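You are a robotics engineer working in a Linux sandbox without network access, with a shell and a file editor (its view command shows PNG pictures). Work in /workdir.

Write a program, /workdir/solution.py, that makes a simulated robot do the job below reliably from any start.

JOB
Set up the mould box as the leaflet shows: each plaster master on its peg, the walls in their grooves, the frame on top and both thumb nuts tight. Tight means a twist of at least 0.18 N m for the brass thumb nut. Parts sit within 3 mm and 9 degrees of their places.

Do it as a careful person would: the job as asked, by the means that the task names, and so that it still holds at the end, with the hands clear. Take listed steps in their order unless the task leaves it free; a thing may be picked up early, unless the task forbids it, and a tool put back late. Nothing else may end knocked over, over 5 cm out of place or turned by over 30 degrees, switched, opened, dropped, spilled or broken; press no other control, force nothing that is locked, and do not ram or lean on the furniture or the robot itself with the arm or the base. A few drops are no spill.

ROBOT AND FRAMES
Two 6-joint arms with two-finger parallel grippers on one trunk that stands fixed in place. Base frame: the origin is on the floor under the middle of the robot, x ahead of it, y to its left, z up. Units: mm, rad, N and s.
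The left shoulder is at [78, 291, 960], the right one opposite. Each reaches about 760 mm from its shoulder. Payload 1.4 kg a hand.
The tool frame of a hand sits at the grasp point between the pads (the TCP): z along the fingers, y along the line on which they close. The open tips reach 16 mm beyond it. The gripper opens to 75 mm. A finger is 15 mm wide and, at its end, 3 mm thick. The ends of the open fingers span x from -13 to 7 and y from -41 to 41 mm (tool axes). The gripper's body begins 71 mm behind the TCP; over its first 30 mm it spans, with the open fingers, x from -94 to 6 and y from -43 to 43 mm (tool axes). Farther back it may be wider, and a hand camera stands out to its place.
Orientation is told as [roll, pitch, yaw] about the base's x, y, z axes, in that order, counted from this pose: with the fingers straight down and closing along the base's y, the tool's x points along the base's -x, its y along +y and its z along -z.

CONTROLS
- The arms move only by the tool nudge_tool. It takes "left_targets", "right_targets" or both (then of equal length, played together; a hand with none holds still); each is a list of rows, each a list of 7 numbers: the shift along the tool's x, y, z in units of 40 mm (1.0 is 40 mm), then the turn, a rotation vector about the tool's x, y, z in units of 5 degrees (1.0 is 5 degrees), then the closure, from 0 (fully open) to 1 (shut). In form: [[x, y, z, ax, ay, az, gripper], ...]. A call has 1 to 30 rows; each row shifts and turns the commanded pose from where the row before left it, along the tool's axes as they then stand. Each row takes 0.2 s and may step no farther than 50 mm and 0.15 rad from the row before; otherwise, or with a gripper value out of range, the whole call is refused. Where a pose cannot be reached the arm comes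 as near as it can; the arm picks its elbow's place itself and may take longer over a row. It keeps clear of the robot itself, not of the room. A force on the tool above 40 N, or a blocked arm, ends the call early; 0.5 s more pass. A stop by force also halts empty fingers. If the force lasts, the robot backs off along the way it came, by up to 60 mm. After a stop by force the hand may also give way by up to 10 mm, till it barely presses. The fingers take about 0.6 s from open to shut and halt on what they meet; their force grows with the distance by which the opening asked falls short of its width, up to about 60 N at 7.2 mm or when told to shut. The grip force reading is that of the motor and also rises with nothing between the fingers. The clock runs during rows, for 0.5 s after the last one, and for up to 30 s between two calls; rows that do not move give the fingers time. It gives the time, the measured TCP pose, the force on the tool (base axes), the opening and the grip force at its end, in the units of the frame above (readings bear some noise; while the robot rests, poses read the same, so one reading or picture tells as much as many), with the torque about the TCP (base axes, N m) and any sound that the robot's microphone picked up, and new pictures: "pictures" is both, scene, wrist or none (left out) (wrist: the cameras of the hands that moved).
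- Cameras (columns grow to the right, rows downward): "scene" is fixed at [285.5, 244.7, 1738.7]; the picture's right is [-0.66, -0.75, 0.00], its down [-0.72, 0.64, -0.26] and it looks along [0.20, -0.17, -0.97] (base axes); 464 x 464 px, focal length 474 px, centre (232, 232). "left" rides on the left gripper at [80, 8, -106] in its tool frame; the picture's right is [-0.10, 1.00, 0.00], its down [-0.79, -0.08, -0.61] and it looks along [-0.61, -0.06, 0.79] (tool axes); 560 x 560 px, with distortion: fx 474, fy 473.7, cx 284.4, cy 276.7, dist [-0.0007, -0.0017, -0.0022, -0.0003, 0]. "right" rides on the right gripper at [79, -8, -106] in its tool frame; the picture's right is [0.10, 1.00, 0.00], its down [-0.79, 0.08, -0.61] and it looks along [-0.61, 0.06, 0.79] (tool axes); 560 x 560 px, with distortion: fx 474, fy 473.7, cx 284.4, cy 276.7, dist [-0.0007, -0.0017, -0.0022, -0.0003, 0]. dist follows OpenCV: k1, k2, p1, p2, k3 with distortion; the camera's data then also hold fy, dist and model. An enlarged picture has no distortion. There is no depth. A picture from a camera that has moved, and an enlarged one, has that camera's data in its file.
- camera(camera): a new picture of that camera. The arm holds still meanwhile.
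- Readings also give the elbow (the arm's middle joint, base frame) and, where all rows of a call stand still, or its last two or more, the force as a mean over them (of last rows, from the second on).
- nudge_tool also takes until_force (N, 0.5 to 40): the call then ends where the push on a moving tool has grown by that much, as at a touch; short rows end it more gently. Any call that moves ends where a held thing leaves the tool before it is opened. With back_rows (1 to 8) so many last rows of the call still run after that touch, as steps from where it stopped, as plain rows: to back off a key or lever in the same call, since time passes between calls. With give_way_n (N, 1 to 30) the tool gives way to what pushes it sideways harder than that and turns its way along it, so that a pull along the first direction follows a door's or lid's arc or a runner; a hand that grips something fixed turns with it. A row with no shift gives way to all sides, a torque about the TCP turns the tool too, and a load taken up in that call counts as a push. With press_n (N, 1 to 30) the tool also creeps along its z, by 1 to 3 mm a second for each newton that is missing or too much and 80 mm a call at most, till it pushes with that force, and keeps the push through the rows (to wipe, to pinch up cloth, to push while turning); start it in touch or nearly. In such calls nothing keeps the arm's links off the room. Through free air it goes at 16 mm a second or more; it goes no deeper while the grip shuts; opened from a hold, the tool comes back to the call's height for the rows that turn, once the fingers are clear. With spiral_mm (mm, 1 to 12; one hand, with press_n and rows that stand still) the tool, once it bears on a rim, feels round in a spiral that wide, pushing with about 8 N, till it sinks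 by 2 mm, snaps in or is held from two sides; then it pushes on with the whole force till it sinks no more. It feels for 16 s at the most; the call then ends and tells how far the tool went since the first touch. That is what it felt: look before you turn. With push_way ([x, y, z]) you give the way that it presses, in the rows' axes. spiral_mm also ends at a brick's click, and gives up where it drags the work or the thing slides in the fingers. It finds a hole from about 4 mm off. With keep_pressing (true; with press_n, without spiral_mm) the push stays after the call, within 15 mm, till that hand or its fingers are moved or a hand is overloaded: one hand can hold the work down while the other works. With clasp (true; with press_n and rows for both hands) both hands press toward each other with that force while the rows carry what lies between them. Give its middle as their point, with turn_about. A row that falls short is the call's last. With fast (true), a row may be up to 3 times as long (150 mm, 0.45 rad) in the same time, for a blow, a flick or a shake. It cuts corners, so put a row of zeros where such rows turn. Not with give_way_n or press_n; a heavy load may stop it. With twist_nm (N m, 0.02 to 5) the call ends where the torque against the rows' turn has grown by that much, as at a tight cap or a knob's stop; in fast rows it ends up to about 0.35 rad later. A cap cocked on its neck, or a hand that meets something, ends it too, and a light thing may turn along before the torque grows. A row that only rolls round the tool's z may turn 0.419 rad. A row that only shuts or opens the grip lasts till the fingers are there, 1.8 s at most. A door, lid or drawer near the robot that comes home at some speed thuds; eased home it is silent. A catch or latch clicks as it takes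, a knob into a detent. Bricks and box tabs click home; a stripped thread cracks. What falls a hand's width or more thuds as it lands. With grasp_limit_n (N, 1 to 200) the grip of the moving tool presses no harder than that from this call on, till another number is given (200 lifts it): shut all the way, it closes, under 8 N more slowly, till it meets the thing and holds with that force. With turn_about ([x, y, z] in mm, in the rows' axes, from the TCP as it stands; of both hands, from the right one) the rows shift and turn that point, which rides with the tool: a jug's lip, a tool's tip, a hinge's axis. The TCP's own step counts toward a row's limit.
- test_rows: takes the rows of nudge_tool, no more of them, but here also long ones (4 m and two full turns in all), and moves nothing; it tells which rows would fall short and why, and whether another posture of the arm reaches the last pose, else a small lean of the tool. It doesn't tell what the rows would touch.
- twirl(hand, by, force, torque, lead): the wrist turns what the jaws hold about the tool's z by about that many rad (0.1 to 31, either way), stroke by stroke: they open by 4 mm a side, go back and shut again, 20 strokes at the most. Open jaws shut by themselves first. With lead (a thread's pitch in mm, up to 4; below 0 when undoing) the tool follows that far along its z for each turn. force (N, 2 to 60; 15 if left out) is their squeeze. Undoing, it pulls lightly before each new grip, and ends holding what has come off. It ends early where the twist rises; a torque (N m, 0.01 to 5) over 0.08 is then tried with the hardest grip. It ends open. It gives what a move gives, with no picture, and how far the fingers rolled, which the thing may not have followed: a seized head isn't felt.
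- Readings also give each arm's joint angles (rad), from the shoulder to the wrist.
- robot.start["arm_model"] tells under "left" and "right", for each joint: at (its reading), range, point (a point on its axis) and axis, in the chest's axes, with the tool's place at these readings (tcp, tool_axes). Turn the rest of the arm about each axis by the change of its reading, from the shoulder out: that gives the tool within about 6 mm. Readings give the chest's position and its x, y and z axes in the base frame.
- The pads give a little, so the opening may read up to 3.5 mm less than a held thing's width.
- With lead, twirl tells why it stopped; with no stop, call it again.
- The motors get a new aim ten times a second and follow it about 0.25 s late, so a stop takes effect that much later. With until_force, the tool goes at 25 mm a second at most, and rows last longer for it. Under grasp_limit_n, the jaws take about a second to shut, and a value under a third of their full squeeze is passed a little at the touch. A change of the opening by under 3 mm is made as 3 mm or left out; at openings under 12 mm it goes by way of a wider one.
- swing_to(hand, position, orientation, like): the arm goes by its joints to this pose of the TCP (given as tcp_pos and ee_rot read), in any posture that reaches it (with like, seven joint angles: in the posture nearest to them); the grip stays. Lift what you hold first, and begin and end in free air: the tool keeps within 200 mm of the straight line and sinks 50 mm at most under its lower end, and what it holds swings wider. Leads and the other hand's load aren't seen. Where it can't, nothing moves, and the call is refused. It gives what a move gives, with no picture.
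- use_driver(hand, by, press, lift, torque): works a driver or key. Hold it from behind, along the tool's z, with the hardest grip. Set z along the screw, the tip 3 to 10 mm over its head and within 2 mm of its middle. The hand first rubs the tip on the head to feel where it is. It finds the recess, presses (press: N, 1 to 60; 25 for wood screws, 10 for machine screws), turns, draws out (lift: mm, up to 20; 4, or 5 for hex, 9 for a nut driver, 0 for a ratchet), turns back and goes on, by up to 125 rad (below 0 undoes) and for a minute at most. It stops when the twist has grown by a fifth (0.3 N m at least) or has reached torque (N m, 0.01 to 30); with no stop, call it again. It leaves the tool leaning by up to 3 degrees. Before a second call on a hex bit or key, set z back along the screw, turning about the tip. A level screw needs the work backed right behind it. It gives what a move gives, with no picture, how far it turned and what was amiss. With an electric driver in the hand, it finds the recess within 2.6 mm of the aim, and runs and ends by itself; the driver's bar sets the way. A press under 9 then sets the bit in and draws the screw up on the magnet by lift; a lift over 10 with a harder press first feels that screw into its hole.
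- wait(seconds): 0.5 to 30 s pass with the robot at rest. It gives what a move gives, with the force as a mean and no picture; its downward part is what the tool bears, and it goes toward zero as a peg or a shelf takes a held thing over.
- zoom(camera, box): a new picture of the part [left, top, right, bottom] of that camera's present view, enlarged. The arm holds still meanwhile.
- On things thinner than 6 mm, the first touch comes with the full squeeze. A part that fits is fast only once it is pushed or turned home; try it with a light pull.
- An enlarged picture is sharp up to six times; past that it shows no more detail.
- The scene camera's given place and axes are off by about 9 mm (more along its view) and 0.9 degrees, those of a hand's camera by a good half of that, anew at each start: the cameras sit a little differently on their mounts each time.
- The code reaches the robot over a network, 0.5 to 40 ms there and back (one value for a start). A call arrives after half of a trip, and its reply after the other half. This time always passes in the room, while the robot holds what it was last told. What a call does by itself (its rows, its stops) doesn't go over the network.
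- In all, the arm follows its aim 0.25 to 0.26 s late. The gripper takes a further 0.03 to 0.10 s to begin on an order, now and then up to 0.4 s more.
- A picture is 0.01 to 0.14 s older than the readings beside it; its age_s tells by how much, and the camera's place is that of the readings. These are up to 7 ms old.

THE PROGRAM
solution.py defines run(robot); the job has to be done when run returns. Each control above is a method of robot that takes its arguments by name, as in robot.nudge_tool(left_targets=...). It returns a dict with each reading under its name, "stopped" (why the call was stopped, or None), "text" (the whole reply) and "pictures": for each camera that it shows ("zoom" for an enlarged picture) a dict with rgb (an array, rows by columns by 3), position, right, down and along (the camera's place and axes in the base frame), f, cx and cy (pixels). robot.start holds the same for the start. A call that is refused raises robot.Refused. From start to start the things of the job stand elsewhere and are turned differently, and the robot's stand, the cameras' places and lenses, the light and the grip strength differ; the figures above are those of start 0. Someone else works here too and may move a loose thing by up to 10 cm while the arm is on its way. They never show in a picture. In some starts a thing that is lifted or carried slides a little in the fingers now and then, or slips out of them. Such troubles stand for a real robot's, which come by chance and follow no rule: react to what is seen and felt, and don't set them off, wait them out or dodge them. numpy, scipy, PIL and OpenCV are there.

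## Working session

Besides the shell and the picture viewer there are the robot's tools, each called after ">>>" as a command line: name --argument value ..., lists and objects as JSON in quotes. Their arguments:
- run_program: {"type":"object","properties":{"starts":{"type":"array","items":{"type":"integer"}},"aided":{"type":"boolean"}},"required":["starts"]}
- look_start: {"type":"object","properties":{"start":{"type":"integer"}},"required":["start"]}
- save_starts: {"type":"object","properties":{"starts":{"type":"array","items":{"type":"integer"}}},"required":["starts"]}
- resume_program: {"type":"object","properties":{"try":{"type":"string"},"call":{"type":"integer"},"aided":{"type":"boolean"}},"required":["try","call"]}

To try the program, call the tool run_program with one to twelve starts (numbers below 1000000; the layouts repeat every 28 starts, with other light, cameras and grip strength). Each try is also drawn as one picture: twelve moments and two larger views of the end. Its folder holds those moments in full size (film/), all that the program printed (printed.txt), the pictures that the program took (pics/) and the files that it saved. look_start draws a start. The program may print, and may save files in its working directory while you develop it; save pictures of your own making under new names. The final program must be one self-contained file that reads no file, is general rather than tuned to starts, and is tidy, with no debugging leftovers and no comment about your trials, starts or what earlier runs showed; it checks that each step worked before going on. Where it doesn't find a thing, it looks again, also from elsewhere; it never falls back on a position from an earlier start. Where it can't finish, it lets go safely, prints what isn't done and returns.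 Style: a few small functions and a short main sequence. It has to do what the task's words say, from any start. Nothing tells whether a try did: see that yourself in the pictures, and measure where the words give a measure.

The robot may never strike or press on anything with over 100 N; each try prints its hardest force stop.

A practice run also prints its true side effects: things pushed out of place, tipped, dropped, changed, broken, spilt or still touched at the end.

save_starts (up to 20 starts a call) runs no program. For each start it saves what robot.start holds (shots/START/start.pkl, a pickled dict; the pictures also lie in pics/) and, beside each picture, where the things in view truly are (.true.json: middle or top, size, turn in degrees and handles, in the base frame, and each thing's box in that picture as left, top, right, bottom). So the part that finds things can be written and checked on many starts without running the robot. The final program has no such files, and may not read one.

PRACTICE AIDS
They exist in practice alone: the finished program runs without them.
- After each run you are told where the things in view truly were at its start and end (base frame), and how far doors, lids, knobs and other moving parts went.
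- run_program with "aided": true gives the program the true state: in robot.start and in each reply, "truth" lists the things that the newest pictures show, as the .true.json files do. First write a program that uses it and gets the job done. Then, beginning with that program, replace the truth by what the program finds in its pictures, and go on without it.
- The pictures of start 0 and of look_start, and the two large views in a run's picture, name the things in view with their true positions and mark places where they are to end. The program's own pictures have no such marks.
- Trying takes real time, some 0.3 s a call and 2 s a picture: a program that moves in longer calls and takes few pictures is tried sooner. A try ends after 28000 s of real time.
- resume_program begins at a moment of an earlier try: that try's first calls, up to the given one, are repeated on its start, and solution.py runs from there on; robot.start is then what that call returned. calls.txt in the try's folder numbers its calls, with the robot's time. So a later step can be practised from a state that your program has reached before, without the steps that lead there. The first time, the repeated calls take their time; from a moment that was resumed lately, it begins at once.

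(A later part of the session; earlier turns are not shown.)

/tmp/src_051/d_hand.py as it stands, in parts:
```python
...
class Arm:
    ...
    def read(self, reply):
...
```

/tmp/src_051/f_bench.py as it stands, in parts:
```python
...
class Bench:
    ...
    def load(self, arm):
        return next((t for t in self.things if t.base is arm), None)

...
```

>>> run_program --starts '[130,131,132,133,134,135,136,137,138,139,140,141]' --aided false

```text
start 130: the program ran to its end; ended at 1351 s after 875 calls; force stops 0; side effects: none; picture: runs/051_start130/film.png
truly, at the start (base frame, mm): grooved mould plate middle [533.0, -59.0, 776.0], turned 89.0 degrees; wall block master middle [311.0, 122.0, 749.0], turned -146.0 degrees; double step master middle [369.0, -38.0, 751.0], turned -112.0 degrees; fluted column master middle [399.0, 26.0, 752.0], turned 44.0 degrees; floor square master middle [394.0, -257.0, 746.0], turned 126.0 degrees; long mould wall middle [584.0, 235.0, 767.0], turned -74.0 degrees; short mould wall middle [503.0, 211.0, 767.0], turned -74.0 degrees; long mould wall middle [544.0, 223.0, 767.0], turned -74.0 degrees; short mould wall middle [463.0, 200.0, 767.0], turned -74.0 degrees; clamping frame middle [621.0, -280.0, 757.0], turned -85.0 degrees; brass thumb nut middle [315.0, -261.0, 747.0], turned 147.0 degrees; brass thumb nut middle [338.0, -166.0, 747.0], turned 149.0 degrees; ribbed parts rest middle [621.0, -280.0, 747.0], turned -85.0 degrees; slotted parts holder middle [524.0, 217.0, 749.0], turned -74.0 degrees; door middle [-150.0, 572.0, 999.0], turned to 0.0 degrees (shut 0.0, open 100.0)
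truly, at the end (base frame, mm): grooved mould plate middle [359.0, -17.0, 776.0], turned 125.0 degrees; wall block master middle [360.0, -48.0, 763.0], turned 124.0 degrees; double step master middle [331.0, -2.0, 765.0], turned 124.0 degrees; fluted column master middle [361.0, 14.0, 766.0], turned 140.0 degrees; floor square master middle [388.0, -31.0, 760.0], turned -55.0 degrees; long mould wall middle [391.0, 6.0, 770.0], turned -55.0 degrees; short mould wall middle [393.0, -65.0, 770.0], turned -145.0 degrees; long mould wall middle [327.0, -39.0, 770.0], turned 125.0 degrees; short mould wall middle [326.0, 32.0, 770.0], turned 35.0 degrees; clamping frame middle [360.0, -16.0, 795.0], turned 125.0 degrees; brass thumb nut middle [313.0, 50.0, 805.0], turned -74.0 degrees; brass thumb nut middle [405.0, -84.0, 805.0], turned -156.0 degrees; slotted parts holder middle [515.0, 214.0, 749.0], turned -73.0 degrees; ribbed parts rest middle [621.0, -280.0, 747.0], turned -85.0 degrees
truly, parts that move: door turns from 0 (shut) to 100 (open) degrees: 0 at the start, 0 to 0 on the way, 0 at the end
The mould box is set up.

start 131: the program ran to its end; ended at 1313 s after 878 calls; force stops 0; side effects: none; picture: runs/051_start131/film.png
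truly, at the start (base frame, mm): grooved mould plate middle [532.0, 79.0, 776.0], turned 34.0 degrees; wall block master middle [349.0, 44.0, 749.0], turned 156.0 degrees; double step master middle [507.0, 444.0, 751.0], turned 157.0 degrees; fluted column master middle [284.0, -195.0, 752.0], turned -65.0 degrees; floor square master middle [462.0, -97.0, 746.0], turned 94.0 degrees; long mould wall middle [464.0, 287.0, 767.0], turned -85.0 degrees; short mould wall middle [381.0, 279.0, 767.0], turned -85.0 degrees; long mould wall middle [423.0, 283.0, 767.0], turned -85.0 degrees; short mould wall middle [339.0, 276.0, 767.0], turned -85.0 degrees; clamping frame middle [590.0, -169.0, 757.0], turned -93.0 degrees; brass thumb nut middle [340.0, -56.0, 747.0], turned -73.0 degrees; brass thumb nut middle [339.0, 93.0, 747.0], turned -94.0 degrees; slotted parts holder middle [402.0, 281.0, 749.0], turned -85.0 degrees; ribbed parts rest middle [590.0, -169.0, 747.0], turned -93.0 degrees
truly, at the end (base frame, mm): grooved mould plate middle [363.0, -18.0, 776.0], turned 31.0 degrees; wall block master middle [332.0, -16.0, 763.0], turned -149.0 degrees; double step master middle [380.0, 9.0, 765.0], turned 30.0 degrees; fluted column master middle [393.0, -23.0, 766.0], turned 117.0 degrees; floor square master middle [347.0, -46.0, 760.0], turned 121.0 degrees; long mould wall middle [383.0, -51.0, 770.0], turned -149.0 degrees; long mould wall middle [343.0, 16.0, 770.0], turned 30.0 degrees; short mould wall middle [415.0, 12.0, 770.0], turned -59.0 degrees; clamping frame middle [362.0, -17.0, 795.0], turned 31.0 degrees; brass thumb nut middle [294.0, -59.0, 805.0], turned -56.0 degrees; brass thumb nut middle [433.0, 23.0, 805.0], turned 168.0 degrees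; slotted parts holder middle [402.0, 281.0, 749.0], turned -85.0 degrees; ribbed parts rest middle [590.0, -169.0, 747.0], turned -93.0 degrees
The mould box is set up.

start 132: the program ran to its end; ended at 1510 s after 961 calls; force stops 0; side effects: none; picture: runs/051_start132/film.png
truly, at the start (base frame, mm): grooved mould plate middle [474.0, 91.0, 776.0], turned 102.0 degrees; wall block master middle [237.0, 155.0, 749.0], turned 120.0 degrees; double step master middle [278.0, 70.0, 751.0], turned -56.0 degrees; fluted column master middle [242.0, -113.0, 752.0], turned -36.0 degrees; floor square master middle [342.0, 13.0, 746.0], turned -129.0 degrees; long mould wall middle [524.0, 297.0, 767.0], turned -78.0 degrees; short mould wall middle [442.0, 280.0, 767.0], turned -78.0 degrees; long mould wall middle [483.0, 289.0, 767.0], turned -78.0 degrees; short mould wall middle [400.0, 272.0, 767.0], turned -78.0 degrees; clamping frame middle [509.0, -152.0, 757.0], turned -81.0 degrees; brass thumb nut middle [337.0, -103.0, 747.0], turned -24.0 degrees; brass thumb nut middle [308.0, -222.0, 747.0], turned -55.0 degrees; slotted parts holder middle [462.0, 285.0, 749.0], turned -78.0 degrees; leaflet middle [686.0, 140.0, 873.0], turned -90.0 degrees; ribbed parts rest middle [509.0, -152.0, 747.0], turned -81.0 degrees
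truly, at the end (base frame, mm): grooved mould plate middle [358.0, 49.0, 776.0], turned 140.0 degrees; wall block master middle [367.0, 19.0, 763.0], turned 139.0 degrees; double step master middle [327.0, 56.0, 765.0], turned 139.0 degrees; fluted column master middle [352.0, 79.0, 766.0], turned 51.0 degrees; floor square master middle [390.0, 43.0, 760.0], turned 50.0 degrees; long mould wall middle [333.0, 20.0, 770.0], turned 140.0 degrees; short mould wall middle [313.0, 87.0, 770.0], turned 50.0 degrees; long mould wall middle [383.0, 79.0, 770.0], turned -40.0 degrees; short mould wall middle [403.0, 11.0, 770.0], turned 50.0 degrees; clamping frame middle [358.0, 50.0, 795.0], turned -40.0 degrees; brass thumb nut middle [420.0, -3.0, 805.0], turned -76.0 degrees; brass thumb nut middle [296.0, 101.0, 805.0], turned 141.0 degrees; slotted parts holder middle [462.0, 285.0, 749.0], turned -78.0 degrees; ribbed parts rest middle [509.0, -152.0, 747.0], turned -81.0 degrees
Trying again: the wall block is not where it was.
The mould box is set up.

start 133: the program ran to its end; ended at 1308 s after 861 calls; force stops 0; side effects: none; picture: runs/051_start133/film.png
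truly, at the start (base frame, mm): grooved mould plate middle [311.0, 152.0, 776.0], turned -148.0 degrees; wall block master middle [237.0, 506.0, 749.0], turned -70.0 degrees; double step master middle [390.0, 541.0, 751.0], turned 20.0 degrees; fluted column master middle [485.0, 218.0, 752.0], turned 171.0 degrees; floor square master middle [272.0, -63.0, 746.0], turned -174.0 degrees; long mould wall middle [455.0, 375.0, 767.0], turned -102.0 degrees; short mould wall middle [373.0, 393.0, 767.0], turned -102.0 degrees; long mould wall middle [414.0, 384.0, 767.0], turned -102.0 degrees; short mould wall middle [332.0, 402.0, 767.0], turned -102.0 degrees; clamping frame middle [374.0, -124.0, 757.0], turned -84.0 degrees; brass thumb nut middle [459.0, 169.0, 747.0], turned -101.0 degrees; brass thumb nut middle [472.0, 35.0, 747.0], turned 5.0 degrees; ribbed parts rest middle [374.0, -124.0, 747.0], turned -84.0 degrees; slotted parts holder middle [394.0, 389.0, 749.0], turned -102.0 degrees; leaflet middle [688.0, 165.0, 873.0], turned -91.0 degrees
truly, at the end (base frame, mm): grooved mould plate middle [356.0, 130.0, 776.0], turned 160.0 degrees; wall block master middle [375.0, 106.0, 763.0], turned 160.0 degrees; double step master middle [325.0, 126.0, 765.0], turned 159.0 degrees; fluted column master middle [340.0, 156.0, 766.0], turned -57.0 degrees; floor square master middle [388.0, 135.0, 760.0], turned 160.0 degrees; long mould wall middle [369.0, 167.0, 770.0], turned -20.0 degrees; short mould wall middle [301.0, 152.0, 770.0], turned 70.0 degrees; long mould wall middle [343.0, 94.0, 770.0], turned 160.0 degrees; short mould wall middle [412.0, 111.0, 770.0], turned 70.0 degrees; clamping frame middle [357.0, 131.0, 795.0], turned -20.0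 degrees; brass thumb nut middle [432.0, 102.0, 805.0], turned -19.0 degrees; brass thumb nut middle [280.0, 158.0, 805.0], turned -27.0 degrees; slotted parts holder middle [393.0, 389.0, 749.0], turned -103.0 degrees; ribbed parts rest middle [374.0, -124.0, 747.0], turned -84.0 degrees
The mould box is set up.

start 134: the program ran to its end; ended at 1676 s after 1069 calls; force stops 1, the hardest at 40 N; side effects: none; picture: runs/051_start134/film.png
truly, at the start (base frame, mm): grooved mould plate middle [554.0, 203.0, 776.0], turned -94.0 degrees; wall block master middle [422.0, 150.0, 749.0], turned 133.0 degrees; double step master middle [350.0, 464.0, 751.0], turned 178.0 degrees; fluted column master middle [492.0, -16.0, 752.0], turned 95.0 degrees; floor square master middle [409.0, 74.0, 746.0], turned -108.0 degrees; long mould wall middle [572.0, 432.0, 767.0], turned -90.0 degrees; short mould wall middle [488.0, 432.0, 767.0], turned -90.0 degrees; long mould wall middle [530.0, 432.0, 767.0], turned -90.0 degrees; short mould wall middle [446.0, 432.0, 767.0], turned -90.0 degrees; clamping frame middle [641.0, -17.0, 757.0], turned -79.0 degrees; brass thumb nut middle [495.0, 61.0, 747.0], turned 55.0 degrees; brass thumb nut middle [682.0, 132.0, 747.0], turned -164.0 degrees; slotted parts holder middle [509.0, 432.0, 749.0], turned -90.0 degrees; door middle [-100.0, 772.0, 999.0], turned to 0.0 degrees (shut 0.0, open 100.0)
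truly, at the end (base frame, mm): grooved mould plate middle [415.0, 147.0, 776.0], turned -105.0 degrees; wall block master middle [438.0, 168.0, 763.0], turned 75.0 degrees; double step master middle [422.0, 116.0, 765.0], turned -104.0 degrees; fluted column master middle [390.0, 129.0, 766.0], turned -3.0 degrees; floor square master middle [407.0, 178.0, 760.0], turned -104.0 degrees; long mould wall middle [378.0, 157.0, 770.0], turned 75.0 degrees; short mould wall middle [401.0, 90.0, 770.0], turned 165.0 degrees; long mould wall middle [453.0, 138.0, 770.0], turned -105.0 degrees; short mould wall middle [430.0, 204.0, 770.0], turned 165.0 degrees; clamping frame middle [416.0, 146.0, 795.0], turned -105.0 degrees; brass thumb nut middle [435.0, 225.0, 805.0], turned 3.0 degrees; brass thumb nut middle [395.0, 69.0, 805.0], turned 58.0 degrees; slotted parts holder middle [509.0, 432.0, 749.0], turned -90.0 degrees
truly, parts that move: door turns from 0 (shut) to 100 (open) degrees: 0 at the start, 0 to 0 on the way, 0 at the end
Trying again: the wall block is not where it was.
Trying again: the left hand lost its load or met something.
The mould box is set up.

start 135: the program ran to its end; ended at 1409 s after 918 calls; force stops 0; side effects: none; picture: runs/051_start135/film.png
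truly, at the start (base frame, mm): grooved mould plate middle [538.0, 26.0, 776.0], turned 80.0 degrees; wall block master middle [383.0, 114.0, 749.0], turned -115.0 degrees; double step master middle [368.0, -1.0, 751.0], turned -161.0 degrees; fluted column master middle [336.0, 57.0, 752.0], turned -20.0 degrees; floor square master middle [398.0, -156.0, 746.0], turned -67.0 degrees; long mould wall middle [584.0, 226.0, 767.0], turned -98.0 degrees; short mould wall middle [501.0, 237.0, 767.0], turned -98.0 degrees; long mould wall middle [542.0, 232.0, 767.0], turned -98.0 degrees; short mould wall middle [459.0, 243.0, 767.0], turned -98.0 degrees; clamping frame middle [541.0, -202.0, 757.0], turned -83.0 degrees; brass thumb nut middle [364.0, -322.0, 747.0], turned -2.0 degrees; brass thumb nut middle [339.0, -205.0, 747.0], turned -53.0 degrees; ribbed parts rest middle [541.0, -202.0, 747.0], turned -83.0 degrees; slotted parts holder middle [522.0, 235.0, 749.0], turned -98.0 degrees; door middle [-150.0, 622.0, 999.0], turned to 0.0 degrees (shut 0.0, open 100.0)
truly, at the end (base frame, mm): grooved mould plate middle [360.0, 8.0, 776.0], turned 119.0 degrees; wall block master middle [358.0, -23.0, 763.0], turned -61.0 degrees; double step master middle [334.0, 25.0, 765.0], turned 119.0 degrees; fluted column master middle [365.0, 38.0, 766.0], turned -34.0 degrees; floor square master middle [388.0, -9.0, 760.0], turned 29.0 degrees; long mould wall middle [394.0, 27.0, 770.0], turned -61.0 degrees; short mould wall middle [389.0, -44.0, 770.0], turned -151.0 degrees; long mould wall middle [326.0, -11.0, 770.0], turned 119.0 degrees; short mould wall middle [332.0, 60.0, 770.0], turned 29.0 degrees; clamping frame middle [359.0, 8.0, 795.0],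 turned 119.0 degrees; brass thumb nut middle [399.0, -63.0, 805.0], turned 50.0 degrees; brass thumb nut middle [321.0, 79.0, 805.0], turned -57.0 degrees; slotted parts holder middle [508.0, 233.0, 749.0], turned -98.0 degrees; ribbed parts rest middle [541.0, -202.0, 747.0], turned -83.0 degrees
truly, parts that move: door turns from 0 (shut) to 100 (open) degrees: 0 at the start, 0 to 0 on the way, 0 at the end
The mould box is set up.

start 136: the program ran to its end; ended at 1686 s after 1026 calls; force stops 0; side effects: none; picture: runs/051_start136/film.png
truly, at the start (base frame, mm): grooved mould plate middle [420.0, 143.0, 776.0], turned 23.0 degrees; wall block master middle [213.0, 362.0, 749.0], turned 170.0 degrees; double step master middle [218.0, 268.0, 751.0], turned -128.0 degrees; fluted column master middle [567.0, -83.0, 752.0], turned 79.0 degrees; floor square master middle [228.0, 144.0, 746.0], turned -8.0 degrees; long mould wall middle [498.0, 424.0, 767.0], turned -83.0 degrees; short mould wall middle [414.0, 414.0, 767.0], turned -83.0 degrees; long mould wall middle [456.0, 419.0, 767.0], turned -83.0 degrees; short mould wall middle [373.0, 409.0, 767.0], turned -83.0 degrees; clamping frame middle [458.0, -103.0, 757.0], turned -86.0 degrees; brass thumb nut middle [265.0, 77.0, 747.0], turned 103.0 degrees; brass thumb nut middle [313.0, -14.0, 747.0], turned -35.0 degrees; ribbed parts rest middle [458.0, -103.0, 747.0], turned -86.0 degrees; slotted parts holder middle [435.0, 417.0, 749.0], turned -83.0 degrees; leaflet middle [673.0, 164.0, 873.0], turned -89.0 degrees
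truly, at the end (base frame, mm): grooved mould plate middle [421.0, 143.0, 776.0], turned 23.0 degrees; wall block master middle [391.0, 148.0, 763.0], turned -157.0 degrees; double step master middle [441.0, 167.0, 765.0], turned 23.0 degrees; fluted column master middle [451.0, 134.0, 766.0], turned -79.0 degrees; floor square master middle [401.0, 117.0, 760.0], turned 113.0 degrees; long mould wall middle [406.0, 178.0, 770.0], turned 23.0 degrees; short mould wall middle [475.0, 165.0, 770.0], turned 113.0 degrees; long mould wall middle [436.0, 106.0, 770.0], turned -157.0 degrees; short mould wall middle [367.0, 120.0, 770.0], turned 113.0 degrees; clamping frame middle [421.0, 142.0, 795.0], turned -157.0 degrees; brass thumb nut middle [496.0, 174.0, 805.0], turned 173.0 degrees; brass thumb nut middle [346.0, 111.0, 805.0], turned -149.0 degrees; slotted parts holder middle [435.0, 417.0, 749.0], turned -83.0 degrees; ribbed parts rest middle [457.0, -100.0, 747.0], turned -85.0 degrees; leaflet middle [673.0, 164.0, 873.0], turned -89.0 degrees
Trying again: the double step is not where it was.
Trying again: the double step rolled away.
The mould box is set up.

start 137: the program ran to its end; ended at 1602 s after 1037 calls; force stops 2, the hardest at 40 N; side effects: none; picture: runs/051_start137/film.png
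truly, at the start (base frame, mm): grooved mould plate middle [514.0, 173.0, 776.0], turned -77.0 degrees; wall block master middle [462.0, 309.0, 749.0], turned -14.0 degrees; double step master middle [381.0, 190.0, 751.0], turned -134.0 degrees; fluted column master middle [648.0, 125.0, 752.0], turned 38.0 degrees; floor square master middle [696.0, 169.0, 746.0], turned 135.0 degrees; long mould wall middle [562.0, 407.0, 767.0], turned -116.0 degrees; short mould wall middle [486.0, 443.0, 767.0], turned -116.0 degrees; long mould wall middle [524.0, 425.0, 767.0], turned -116.0 degrees; short mould wall middle [448.0, 461.0, 767.0], turned -116.0 degrees; clamping frame middle [559.0, -109.0, 757.0], turned -93.0 degrees; brass thumb nut middle [454.0, -87.0, 747.0], turned 32.0 degrees; brass thumb nut middle [449.0, -164.0, 747.0], turned 113.0 degrees; ribbed parts rest middle [559.0, -109.0, 747.0], turned -93.0 degrees; slotted parts holder middle [505.0, 434.0, 749.0], turned -116.0 degrees; door middle [-100.0, 772.0, 999.0], turned to 0.0 degrees (shut 0.0, open 100.0)
truly, at the end (base frame, mm): grooved mould plate middle [412.0, 74.0, 776.0], turned -124.0 degrees; wall block master middle [441.0, 86.0, 763.0], turned -124.0 degrees; double step master middle [409.0, 42.0, 765.0], turned -124.0 degrees; fluted column master middle [383.0, 65.0, 766.0], turned -56.0 degrees; floor square master middle [415.0, 106.0, 760.0], turned 146.0 degrees; long mould wall middle [380.0, 95.0, 770.0], turned 56.0 degrees; short mould wall middle [446.0, 122.0, 770.0], turned 146.0 degrees; long mould wall middle [444.0, 51.0, 770.0], turned -124.0 degrees; clamping frame middle [412.0, 73.0, 795.0], turned -124.0 degrees; brass thumb nut middle [458.0, 141.0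, 805.0], turned 15.0 degrees; brass thumb nut middle [366.0, 7.0, 805.0], turned -114.0 degrees; slotted parts holder middle [502.0, 436.0, 749.0], turned -115.0 degrees
truly, parts that move: door turns from 0 (shut) to 100 (open) degrees: 0 at the start, 0 to 0 on the way, 0 at the end
Trying again: the left hand lost its load or met something.
Trying again: the left hand lost its load or met something.
The mould box is set up.

start 138: the program ran to its end; ended at 1283 s after 839 calls; force stops 0; side effects: none; picture: runs/051_start138/film.png
truly, at the start (base frame, mm): grooved mould plate middle [392.0, 133.0, 776.0], turned -157.0 degrees; wall block master middle [361.0, 365.0, 749.0], turned -132.0 degrees; double step master middle [340.0, 3.0, 751.0], turned 18.0 degrees; fluted column master middle [248.0, 39.0, 752.0], turned 74.0 degrees; floor square master middle [413.0, -88.0, 746.0], turned 4.0 degrees; long mould wall middle [563.0, 322.0, 767.0], turned -82.0 degrees; short mould wall middle [480.0, 311.0, 767.0], turned -82.0 degrees; long mould wall middle [522.0, 316.0, 767.0], turned -82.0 degrees; short mould wall middle [439.0, 305.0, 767.0], turned -82.0 degrees; clamping frame middle [523.0, -139.0, 757.0], turned -76.0 degrees; brass thumb nut middle [335.0, -116.0, 747.0], turned -64.0 degrees; brass thumb nut middle [340.0, -189.0, 747.0], turned 108.0 degrees; slotted parts holder middle [501.0, 314.0, 749.0], turned -82.0 degrees; ribbed parts rest middle [523.0, -139.0, 747.0], turned -76.0 degrees
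truly, at the end (base frame, mm): grooved mould plate middle [339.0, 104.0, 776.0], turned 128.0 degrees; wall block master middle [341.0, 73.0, 763.0], turned -52.0 degrees; double step master middle [310.0, 116.0, 765.0], turned 128.0 degrees; fluted column master middle [338.0, 135.0, 766.0], turned 164.0 degrees; floor square master middle [369.0, 92.0, 760.0], turned 38.0 degrees; long mould wall middle [369.0, 128.0, 770.0], turned -52.0 degrees; short mould wall middle [376.0, 58.0, 770.0], turned 38.0 degrees; long mould wall middle [308.0, 80.0, 770.0], turned 128.0 degrees; short mould wall middle [302.0, 150.0, 770.0], turned 38.0 degrees; clamping frame middle [339.0, 105.0, 795.0], turned -52.0 degrees; brass thumb nut middle [289.0, 167.0, 805.0], turned 94.0 degrees; brass thumb nut middle [389.0, 40.0, 805.0], turned -11.0 degrees; slotted parts holder middle [488.0, 311.0, 749.0], turned -82.0 degrees; ribbed parts rest middle [523.0, -139.0, 747.0], turned -76.0 degrees
The mould box is set up.

start 139: the program ran to its end; ended at 1825 s after 1145 calls; force stops 0; side effects: none; picture: runs/051_start139/film.png
truly, at the start (base frame, mm): grooved mould plate middle [597.0, 55.0, 776.0], turned 88.0 degrees; wall block master middle [479.0, 57.0, 749.0], turned 127.0 degrees; double step master middle [338.0, 269.0, 751.0], turned -53.0 degrees; fluted column master middle [350.0, 41.0, 752.0], turned -172.0 degrees; floor square master middle [425.0, -9.0, 746.0], turned -1.0 degrees; long mould wall middle [537.0, 283.0, 767.0], turned -72.0 degrees; short mould wall middle [457.0, 257.0, 767.0], turned -72.0 degrees; long mould wall middle [497.0, 270.0, 767.0], turned -72.0 degrees; short mould wall middle [417.0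, 245.0, 767.0], turned -72.0 degrees; clamping frame middle [592.0, -181.0, 757.0], turned -117.0 degrees; brass thumb nut middle [477.0, 5.0, 747.0], turned -149.0 degrees; brass thumb nut middle [439.0, -98.0, 747.0], turned 38.0 degrees; slotted parts holder middle [477.0, 264.0, 749.0], turned -72.0 degrees; ribbed parts rest middle [592.0, -181.0, 747.0], turned -117.0 degrees
truly, at the end (base frame, mm): grooved mould plate middle [415.0, 65.0, 776.0], turned 77.0 degrees; wall block master middle [393.0, 44.0, 763.0], turned -103.0 degrees; double step master middle [407.0, 96.0, 765.0], turned 77.0 degrees; fluted column master middle [440.0, 85.0, 766.0], turned -42.0 degrees; floor square master middle [424.0, 35.0, 760.0], turned 77.0 degrees; long mould wall middle [454.0, 57.0, 770.0], turned -103.0 degrees; short mould wall middle [429.0, 123.0, 770.0], turned -13.0 degrees; long mould wall middle [378.0, 75.0, 770.0], turned 77.0 degrees; short mould wall middle [402.0, 8.0, 770.0], turned -13.0 degrees; clamping frame middle [416.0, 65.0, 795.0], turned -103.0 degrees; brass thumb nut middle [397.0, -13.0, 805.0], turned 180.0 degrees; brass thumb nut middle [434.0, 144.0, 805.0], turned -173.0 degrees; slotted parts holder middle [477.0, 264.0, 749.0], turned -73.0 degrees; ribbed parts rest middle [591.0, -183.0, 747.0], turned -117.0 degrees
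Trying again: the double step is not where it was.
Trying again: the right hand lost its load or met something.
The mould box is set up.

start 140: the program ran to its end; ended at 1298 s after 881 calls; force stops 0; side effects: none; picture: runs/051_start140/film.png
truly, at the start (base frame, mm): grooved mould plate middle [491.0, 125.0, 776.0], turned 0.0 degrees; wall block master middle [362.0, 300.0, 749.0], turned -133.0 degrees; double step master middle [347.0, 221.0, 751.0], turned -102.0 degrees; fluted column master middle [447.0, -43.0, 752.0], turned -168.0 degrees; floor square master middle [385.0, -92.0, 746.0], turned -52.0 degrees; long mould wall middle [581.0, 339.0, 767.0], turned -75.0 degrees; short mould wall middle [500.0, 318.0, 767.0], turned -75.0 degrees; long mould wall middle [540.0, 328.0, 767.0], turned -75.0 degrees; short mould wall middle [459.0, 307.0, 767.0], turned -75.0 degrees; clamping frame middle [510.0, -210.0, 757.0], turned -66.0 degrees; brass thumb nut middle [364.0, 26.0, 747.0], turned -3.0 degrees; brass thumb nut middle [513.0, -44.0, 747.0], turned 148.0 degrees; ribbed parts rest middle [510.0, -210.0, 747.0], turned -66.0 degrees; door middle [-100.0, 672.0, 999.0], turned to 0.0 degrees (shut 0.0, open 100.0); slotted parts holder middle [520.0, 323.0, 749.0], turned -75.0 degrees
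truly, at the end (base frame, mm): grooved mould plate middle [419.0, 125.0, 776.0], turned -4.0 degrees; wall block master middle [395.0, 143.0, 763.0], turned 175.0 degrees; double step master middle [448.0, 137.0, 765.0], turned -5.0 degrees; fluted column master middle [442.0, 104.0, 766.0], turned -1.0 degrees; floor square master middle [390.0, 111.0, 760.0], turned -4.0 degrees; long mould wall middle [417.0, 85.0, 770.0], turned 176.0 degrees; short mould wall middle [478.0, 121.0, 770.0], turned -95.0 degrees; long mould wall middle [422.0, 164.0, 770.0], turned -4.0 degrees; clamping frame middle [419.0, 124.0, 795.0], turned -4.0 degrees; brass thumb nut middle [338.0, 131.0, 805.0], turned -80.0 degrees; brass thumb nut middle [500.0, 119.0, 805.0], turned 128.0 degrees; slotted parts holder middle [519.0, 323.0, 749.0], turned -75.0 degrees; ribbed parts rest middle [510.0, -210.0, 747.0], turned -66.0 degrees
truly, parts that move: door turns from 0 (shut) to 100 (open) degrees: 0 at the start, 0 to 0 on the way, 0 at the end
The mould box is set up.

start 141: the program ran to its end; ended at 1562 s after 1011 calls; force stops 0; side effects: none; picture: runs/051_start141/film.png
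truly, at the start (base frame, mm): grooved mould plate middle [466.0, 107.0, 776.0], turned 113.0 degrees; wall block master middle [302.0, 154.0, 749.0], turned 63.0 degrees; double step master middle [321.0, 101.0, 751.0], turned 179.0 degrees; fluted column master middle [318.0, 52.0, 752.0], turned -61.0 degrees; floor square master middle [242.0, -154.0, 746.0], turned -71.0 degrees; long mould wall middle [448.0, 305.0, 767.0], turned -123.0 degrees; short mould wall middle [378.0, 351.0, 767.0], turned -123.0 degrees; long mould wall middle [413.0, 328.0, 767.0], turned -123.0 degrees; short mould wall middle [343.0, 374.0, 767.0], turned -123.0 degrees; clamping frame middle [426.0, -141.0, 757.0], turned -84.0 degrees; brass thumb nut middle [266.0, 4.0, 747.0], turned 116.0 degrees; brass thumb nut middle [321.0, -15.0, 747.0], turned -163.0 degrees; ribbed parts rest middle [426.0, -141.0, 747.0], turned -84.0 degrees; slotted parts holder middle [396.0, 339.0, 749.0], turned -123.0 degrees
truly, at the end (base frame, mm): grooved mould plate middle [430.0, 98.0, 776.0], turned 77.0 degrees; wall block master middle [408.0, 77.0, 763.0], turned -103.0 degrees; double step master middle [422.0, 129.0, 765.0], turned 77.0 degrees; fluted column master middle [454.0, 117.0, 766.0], turned -12.0 degrees; floor square master middle [440.0, 67.0, 760.0], turned -103.0 degrees; long mould wall middle [468.0, 89.0, 770.0], turned -103.0 degrees; short mould wall middle [443.0, 155.0, 770.0], turned 167.0 degrees; long mould wall middle [392.0, 107.0, 770.0], turned 77.0 degrees; clamping frame middle [429.0, 97.0, 795.0], turned -103.0 degrees; brass thumb nut middle [448.0, 177.0, 805.0], turned -38.0 degrees; brass thumb nut middle [412.0, 19.0, 805.0], turned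 103.0 degrees; slotted parts holder middle [396.0, 339.0, 749.0], turned -123.0 degrees; ribbed parts rest middle [426.0, -141.0, 747.0], turned -84.0 degrees
Trying again: the left hand lost its load or met something.
Trying again: the long wall has moved.
The mould box is set up.
```

```bash
cd /workdir; cat dev/ends049.py | cut -c1-220 | tail -32; for s in 134 137 139 141; do echo == $s; grep -n -i "stop" runs/051_start$s/calls.txt | cut -c1-260 | head; done; head -5 runs/051_start137/calls.txt | cut -c1-250; ls runs/051_start137; ls runs/051_start137/pics | head
```

```text
import numpy as np
# plate; block; step; column; floor; long walls; short walls; frame; nuts  (true end places as reported)
D={109:"416 106 776 -112;441 124 763 -112;419 74 765 -112;389 91 766 -73;411 138 760 158;379 121 770 68,452 92 770 -112;438 161 770 158;415 106 795 -112;446 181 805 0,385 31 805 0",
110:"337 48 776 142;347 19 763 141;306 54 765 142;330 78 766 0;368 43 760 142;361 79 770 -39,312 17 770 142;383 11 770 52,290 85 770 52;337 47 795 -38;273 98 805 0,400 -2 805 0",
111:"416 59 776 75;392 39 763 -105;409 91 765 75;440 78 766 0;423 28 760 164;454 49 770 -105,378 70 770 74;432 116 770 -15;416 59 795 -106;394 -19 805 0,437 138 805 0",
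112:"420 108 776 12;391 120 763 -168;444 129 765 12;447 95 766 0;396 87 760 13;428 70 770 -168,411 147 770 13;477 122 770 -78,362 96 770 -78;420 108 795 13;341 91 805 0,499 126 805 0",
113:"435 106 776 76;412 84 763 77;426 136 765 76;458 124 766 0;444 75 760 -103;473 97 770 -104,397 115 770 76;448 163 770 167,421 48 770 166;435 105 795 -104;454 184 805 0,416 27 805 0",
114:"414 106 776 -91;431 132 763 -91;429 78 765 -90;394 82 766 0;399 134 760 -1;375 107 770 89,453 105 770 -91;415 165 770 -1;413 105 795 -91;413 25 805 0,415 187 805 0",
115:"444 190 776 80;423 168 763 80;434 221 765 80;467 211 766 0;455 160 760 80;482 184 770 -100,405 197 770 80;454 249 770 170;443 190 795 -100;458 270 805 0,430 111 805 0",
116:"366 82 776 -25;349 109 763 155;398 84 765 -24;380 55 766 0;334 80 760 155;349 48 770 155,382 118 770 -25;420 58 770 -115;366 83 795 -25;292 117 805 0,439 48 805 0",
117:"361 49 776 126;363 18 763 -54;333 63 765 126;362 79 766 0;391 36 760 36;393 73 770 -54,330 27 770 126;327 97 770 -144,397 2 770 36;362 49 795 -54;313 115 805 0,409 -16 805 0",
118:"417 62 776 -106;440 82 763 -106;423 31 765 -106;392 44 766 0;409 93 760 -16;380 73 770 74,455 52 770 -106;433 119 770 -16;417 61 795 -106;394 -16 805 0,439 140 805 0",
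119:"424 99 776 -94;443 123 763 86;437 69 765 -94;403 76 766 0;410 128 760 176;385 102 770 86,463 96 770 -94;427 157 770 176,420 40 770 -4;425 98 795 -94;418 18 805 0,430 179 805 0",
120:"415 79 776 76;392 59 763 76;407 110 765 76;439 98 766 0;424 48 760 166;453 70 770 -104,377 89 770 76;430 136 770 166;415 78 795 -104;435 158 805 0,395 1 805 0"}
S=[([(-26,17,0)],763.5,180),([(28,15,0)],765,360),([(24,-19,0)],766,0),([(-28,-16,0)],760,90),([(0,39,0),(0,-39,180)],770,360),([(-59,0,90),(59,0,90)],770,180),([(0,0,0)],795,180),([(-81,0,0),(81,0,0)],805.5,0)]
for k,s in D.items():
    g=[[np.array(x.split(),float) for x in p.split(',')] for p in s.split(';')];p=g[0][0];a=np.radians(p[3]);R=np.array([[np.cos(a),np.sin(a)],[-np.sin(a),np.cos(a)]]);worst=[0,0];n=0
    for things,(seats,z,per) in zip(g[1:],S):
        for t in things:
            l=R@(t[:2]-p[:2]);q=min(seats,key=lambda q:np.hypot(*(l-q[:2])));n+=1
            worst=np.maximum(worst,[np.linalg.norm([*(l-q[:2]),t[2]-z]),abs((t[3]-p[3]-q[2]+per/2)%per-per/2) if per else 0])
    print(k,n,'of 11 listed; worst mm, deg',worst.round(1))
== 134
== 137
== 139
== 141
1 0.9 s swing_to
2 1.8 s swing_to
3 5.2 s nudge_tool
4 5.9 s swing_to
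5 6.7 s nudge_tool
calls.txt
film
film.png
pics
printed.txt
solution.py
000_left.json
000_left.png
000_right.json
000_right.png
000_scene.json
000_scene.png
010_left.json
010_left.png
013_left.json
013_left.png
```

```bash
cd /workdir && python3 - <<'E'
src=open('dev/ends049.py').read()
D='''D={130:"359 -17 776 125;360 -48 763 124;331 -2 765 124;361 14 766 0;388 -31 760 -55;391 6 770 -55,327 -39 770 125;393 -65 770 -145,326 32 770 35;360 -16 795 125;313 50 805 0,405 -84 805 0",
131:"363 -18 776 31;332 -16 763 -149;380 9 765 30;393 -23 766 0;347 -46 760 121;383 -51 770 -149,343 16 770 30;415 12 770 -59;362 -17 795 31;294 -59 805 0,433 23 805 0",
132:"358 49 776 140;367 19 763 139;327 56 765 139;352 79 766 0;390 43 760 50;333 20 770 140,383 79 770 -40;313 87 770 50,403 11 770 50;358 50 795 -40;420 -3 805 0,296 101 805 0",
133:"356 130 776 160;375 106 763 160;325 126 765 159;340 156 766 0;388 135 760 160;369 167 770 -20,343 94 770 160;301 152 770 70,412 111 770 70;357 131 795 -20;432 102 805 0,280 158 805 0",
134:"415 147 776 -105;438 168 763 75;422 116 765 -104;390 129 766 0;407 178 760 -104;378 157 770 75,453 138 770 -105;401 90 770 165,430 204 770 165;416 146 795 -105;435 225 805 0,395 69 805 0",
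135:"360 8 776 119;358 -23 763 -61;334 25 765 119;365 38 766 0;388 -9 760 29;394 27 770 -61,326 -11 770 119;389 -44 770 -151,332 60 770 29;359 8 795 119;399 -63 805 0,321 79 805 0",
136:"421 143 776 23;391 148 763 -157;441 167 765 23;451 134 766 0;401 117 760 113;406 178 770 23,436 106 770 -157;475 165 770 113,367 120 770 113;421 142 795 -157;496 174 805 0,346 111 805 0",
137:"412 74 776 -124;441 86 763 -124;409 42 765 -124;383 65 766 0;415 106 760 146;380 95 770 56,444 51 770 -124;446 122 770 146;412 73 795 -124;458 141 805 0,366 7 805 0",
138:"339 104 776 128;341 73 763 -52;310 116 765 128;338 135 766 0;369 92 760 38;369 128 770 -52,308 80 770 128;376 58 770 38,302 150 770 38;339 105 795 -52;289 167 805 0,389 40 805 0",
139:"415 65 776 77;393 44 763 -103;407 96 765 77;440 85 766 0;424 35 760 77;454 57 770 -103,378 75 770 77;429 123 770 -13,402 8 770 -13;416 65 795 -103;397 -13 805 0,434 144 805 0",
140:"419 125 776 -4;395 143 763 175;448 137 765 -5;442 104 766 0;390 111 760 -4;417 85 770 176,422 164 770 -4;478 121 770 -95;419 124 795 -4;338 131 805 0,500 119 805 0",
141:"430 98 776 77;408 77 763 -103;422 129 765 77;454 117 766 0;440 67 760 -103;468 89 770 -103,392 107 770 77;443 155 770 167;429 97 795 -103;448 177 805 0,412 19 805 0"}
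'''
open('dev/ends051.py','w').write('import numpy as np\n'+D+src[src.index('S=[('):])
E
python3 dev/ends051.py; for s in 131 137 140 141; do ls runs/051_start$s/pics/*.png | sed 's/.*\///' | sort -n | tail -12 | tr '\n' ' '; echo; done; ls runs/051_start137/film
```

```text
130 11 of 11 listed; worst mm, deg [1.4 1. ]
131 10 of 11 listed; worst mm, deg [1.5 1. ]
132 11 of 11 listed; worst mm, deg [1. 1.]
133 11 of 11 listed; worst mm, deg [1.9 1. ]
134 11 of 11 listed; worst mm, deg [1.4 1. ]
135 11 of 11 listed; worst mm, deg [1. 0.]
136 11 of 11 listed; worst mm, deg [1.1 0. ]
137 10 of 11 listed; worst mm, deg [1.4 0. ]
138 11 of 11 listed; worst mm, deg [1.3 0. ]
139 11 of 11 listed; worst mm, deg [1.6 0. ]
140 10 of 11 listed; worst mm, deg [1.3 1. ]
141 10 of 11 listed; worst mm, deg [1.4 0. ]
718_left.png 735_left.png 755_left.png 772_left.png 790_left.png 812_left.png 833_left.png 860_right.png 863_right.png 881_right.png 907_left.png 910_left.png 
880_right.png 898_right.png 917_right.png 934_right.png 952_right.png 973_right.png 993_right.png 1015_left.png 1018_left.png 1042_left.png 1072_right.png 1076_right.png 
735_left.png 752_left.png 771_left.png 792_left.png 809_left.png 829_left.png 850_left.png 869_left.png 872_left.png 893_left.png 915_left.png 918_left.png 
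855_left.png 872_left.png 890_left.png 907_left.png 924_left.png 945_left.png 967_left.png 990_right.png 993_right.png 1017_right.png 1049_left.png 1052_left.png 
00_0s.png
01_36s.png
02_114s.png
03_172s.png
04_243s.png
05_393s.png
06_545s.png
07_836s.png
08_981s.png
09_1149s.png
10_1418s.png
11_1602s.png
```

View /workdir/runs/051_start137/film.png

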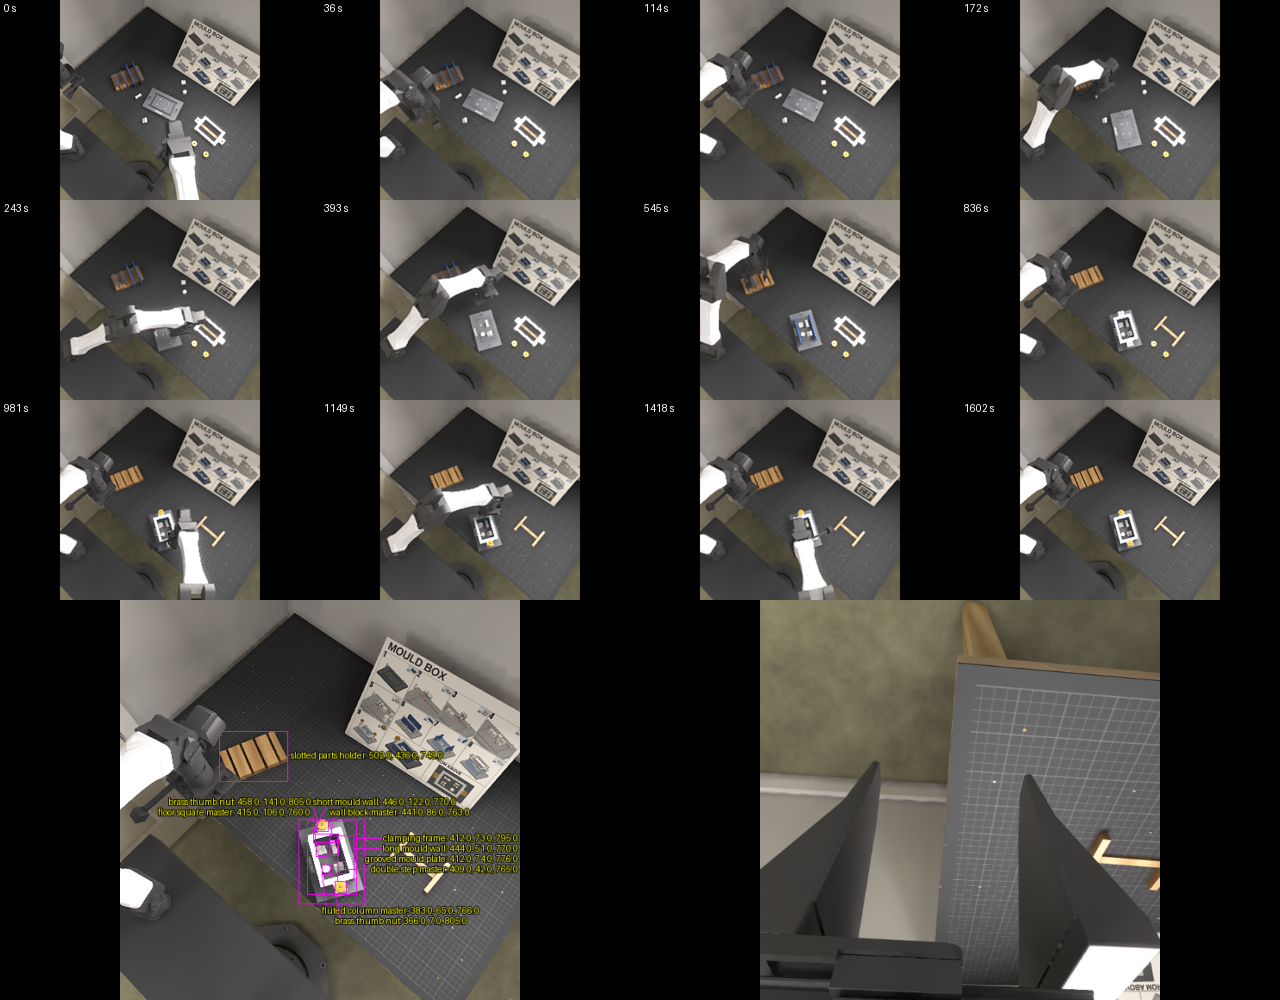

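```bash
cd /workdir && cat > dev/t49.py <<'E'
import glob,json,sys,numpy as np
for s in sys.argv[1:]:
    R=glob.glob(f'/workdir/runs/*_start{s}')[-1]
    fs=sorted(glob.glob(R+'/pics/*.json'),key=lambda f:int(f.split('/')[-1].split('_')[0]))
    out=[]
    for f in fs:
        d=json.load(open(f)); n=f.split('/')[-1][:-5]
        if 'scene' in n: continue
        p=np.array(d['position']); out.append(f"{n.split('_')[0]}{n.split('_')[1][0]}({p[0]:.0f},{p[1]:.0f},{p[2]:.0f})")
    print(s,' '.join(out[20:]))
E
python3 dev/t49.py 137 134 | fold -w 230
```

```text
137 082l(445,241,926) 085l(444,238,880) 101l(415,159,915) 105l(382,334,920) 107l(379,334,880) 110l(378,335,860) 113l(378,335,884) 117l(489,146,917) 119l(491,145,895) 124l(491,143,888) 126l(488,146,894) 135l(490,145,882) 141l(491,1
45,922) 145l(318,248,914) 148l(318,247,882) 151l(321,246,859) 153l(320,247,883) 157l(341,89,911) 159l(337,87,889) 165l(339,84,875) 171l(338,86,913) 175l(534,193,859) 179l(536,192,828) 185l(536,191,805) 187l(533,193,823) 191l(407,2
60,828) 194l(407,260,816) 202l(494,135,925) 205l(495,138,895) 212l(493,139,868) 214l(492,139,890) 218l(310,110,910) 220l(312,109,888) 227l(311,108,876) 233l(310,110,916) 236l(599,272,835) 238l(603,269,796) 245l(602,266,780) 247l(6
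00,267,801) 250l(417,278,803) 252l(414,280,789) 260l(571,304,920) 263l(570,304,879) 266l(570,304,866) 268l(569,303,888) 271l(456,166,911) 273l(455,166,889) 278l(457,165,879) 283l(456,166,918) 287l(478,352,950) 292l(478,355,909) 29
8l(476,355,910) 301l(384,-16,931) 303l(387,-19,913) 313l(385,-20,901) 318l(384,-19,940) 321l(406,397,946) 323l(402,398,913) 333l(340,427,929) 336l(458,369,945) 339l(462,365,914) 345l(461,364,913) 350l(424,160,930) 352l(422,160,908
) 359l(425,158,899) 364l(422,160,937) 369l(382,407,950) 372l(386,407,911) 376l(386,406,914) 379l(376,167,965) 381l(376,169,946) 387l(373,171,932) 390l(374,170,908) 398l(373,170,932) 401l(420,157,958) 404l(422,155,920) 410l(421,155
,947) 415l(350,423,952) 417l(347,425,911) 426l(402,398,931) 429l(398,397,944) 431l(401,398,912) 438l(398,397,911) 442l(304,71,964) 444l(305,71,944) 449l(305,70,932) 454l(304,71,933) 459r(443,-185,903) 461r(442,-185,863) 470r(439,-
186,861) 473r(266,67,930) 475r(266,69,912) 482r(268,72,898) 487r(269,72,927) 493l(414,-170,922) 509l(257,162,1103) 512l(303,286,1105) 515l(300,401,1074) 518l(331,136,1108) 521l(419,134,1059) 525l(414,355,1051) 528l(368,290,1076) 5
31l(271,180,1098) 534l(213,333,1090) 540r(264,-200,1094) 543r(312,-325,1109) 546r(312,-436,1081) 549r(330,-174,1106) 552r(417,-175,1059) 556r(417,-395,1053) 559r(363,-326,1076) 562r(260,-210,1093) 565r(213,-372,1092) 568r(380,-187
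,901) 571r(538,-165,905) 577l(489,44,907) 580l(332,-33,897) 585r(403,-44,898) 588r(316,-180,892) 592r(431,-293,896) 595r(503,-218,927) 601l(526,-74,932) 605l(525,-75,891) 615l(524,-77,873) 617l(523,-75,892) 621l(458,218,961) 623l(
461,218,939) 626l(461,218,927) 631l(460,220,966) 636r(471,-235,924) 639r(470,-236,882) 645r(471,-236,866) 647r(468,-237,885) 650r(289,44,961) 652r(290,45,949) 659r(289,45,937) 664r(289,44,974) 669l(453,54,995) 672l(448,59,941) 692
l(448,58,936) 712l(450,60,936) 730l(450,59,936) 746l(449,60,934) 762l(449,58,934) 780l(450,57,935) 799l(449,58,933) 821r(442,0,990) 824r(442,-0,938) 844r(442,-0,933) 863r(442,-0,933) 880r(442,-0,931) 898r(442,1,932) 917r(443,-1,93
2) 934r(441,0,931) 952r(442,1,930) 973r(442,1,929) 993r(441,-0,929) 1015l(450,59,987) 1018l(449,59,935) 1042l(449,59,931) 1072r(443,-2,984) 1076r(444,-1,930)
134 079l(444,143,922) 082l(441,140,882) 090l(441,140,867) 093l(440,141,888) 096l(381,10,892) 098l(384,12,881) 107l(372,209,919) 114l(260,169,1094) 117l(308,291,1109) 120l(308,402,1079) 124l(332,141,1106) 127l(417,138,1058) 130l(41
7,360,1055) 134l(364,292,1077) 137l(264,178,1097) 140l(219,337,1092) 147r(261,-208,1094) 151r(308,-326,1107) 154r(308,-435,1075) 157r(332,-174,1110) 161r(419,-170,1059) 164r(419,-392,1053) 167r(370,-325,1080) 170r(271,-212,1100) 1
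74r(219,-363,1094) 179r(475,-58,904) 184l(526,150,903) 188l(366,164,898) 191l(317,11,904) 195l(397,124,921) 197l(397,126,885) 203l(397,126,863) 205l(396,127,886) 208l(424,76,890) 211l(424,76,878) 219l(536,122,924) 223l(531,125,884
) 228l(529,128,868) 230l(529,129,891) 233l(360,336,889) 237l(361,335,877) 244l(482,124,928) 247l(481,124,885) 257l(482,125,882) 270l(326,81,913) 274l(420,79,918) 277l(422,78,887) 290l(291,164,1098) 293l(352,300,1113) 297l(352,412,
1082) 300l(338,182,1105) 303l(424,186,1058) 306l(424,407,1056) 309l(340,327,1078) 312l(231,185,1096) 315l(209,370,1091) 320r(291,-205,1092) 323r(344,-332,1102) 326r(346,-445,1072) 329r(339,-216,1108) 332r(422,-218,1058) 335r(424,-
439,1059) 339r(344,-358,1079) 342r(238,-218,1099) 345r(210,-399,1093) 349r(436,-125,902) 354l(485,86,905) 357l(328,100,898) 360l(276,-52,904) 364l(320,27,922) 366l(320,26,886) 372l(320,26,865) 374l(321,25,888) 377l(363,196,914) 37
9l(359,196,892) 387l(362,195,881) 393l(361,196,917) 396l(267,480,917) 398l(267,480,886) 401l(268,480,863) 403l(268,480,887) 406l(388,40,916) 408l(386,38,894) 417l(387,38,881) 422l(386,39,920) 425l(467,-100,928) 427l(467,-99,898) 4
31l(467,-100,874) 433l(465,-98,892) 436l(312,154,918) 438l(314,156,894) 445l(314,156,882) 450l(313,156,922) 453l(382,16,921) 455l(384,14,880) 458l(384,15,868) 460l(383,15,891) 463l(433,248,919) 465l(434,248,890) 468l(435,247,881) 
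474l(435,247,921) 477l(537,518,950) 479l(541,514,919) 484l(538,514,916) 487l(481,212,932) 489l(481,212,910) 493l(483,211,898) 498l(483,211,937) 501l(584,516,967) 503l(584,515,922) 511l(583,516,925) 515l(339,75,946) 517l(340,75,925
) 524l(340,74,912) 529l(339,75,953) 532l(431,350,948) 534l(431,351,914) 542l(430,351,915) 545l(353,234,966) 547l(356,233,951) 551l(356,233,939) 556l(354,233,938) 559l(472,351,948) 561l(474,351,915) 566l(473,350,916) 570l(319,117,9
69) 572l(320,119,947) 579l(320,119,935) 584l(321,118,936) 587l(405,228,963) 590l(406,227,918) 596l(404,228,947) 602r(530,-120,874) 607r(532,-122,830) 616r(523,-124,820) 619r(265,98,891) 621r(266,100,873) 628r(269,103,861) 633r(269
,102,886) 638l(272,206,919) 642l(272,206,879) 646l(270,206,864) 648l(269,206,887) 651l(400,150,968) 653l(400,150,946) 659l(401,150,931) 664l(401,150,970) 667l(570,205,849) 670l(569,204,804) 675l(569,203,791) 677l(565,205,807) 681l
(422,348,820) 686l(421,348,801) 693l(542,206,921) 695l(542,207,882) 705l(542,210,866) 707l(542,209,888) 710l(327,19,966) 712l(328,18,944) 719l(328,18,933) 724l(327,19,970) 728l(447,142,992) 731l(445,143,932) 748l(446,144,931) 765l
(445,143,931) 782l(445,144,930) 799l(445,144,928) 819l(445,144,928) 836l(447,145,928) 853l(447,146,928) 872l(375,-14,984) 875l(372,-14,934) 891l(372,-14,932) 908l(373,-14,932) 925l(373,-14,930) 942l(374,-14,930) 960l(374,-14,930) 
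977l(372,-15,929) 994l(372,-14,928) 1015l(375,-13,928) 1035l(374,-15,928) 1055l(447,142,986) 1058l(447,144,927) 1078l(447,146,926) 1105l(376,-13,986) 1108l(373,-15,928)
```

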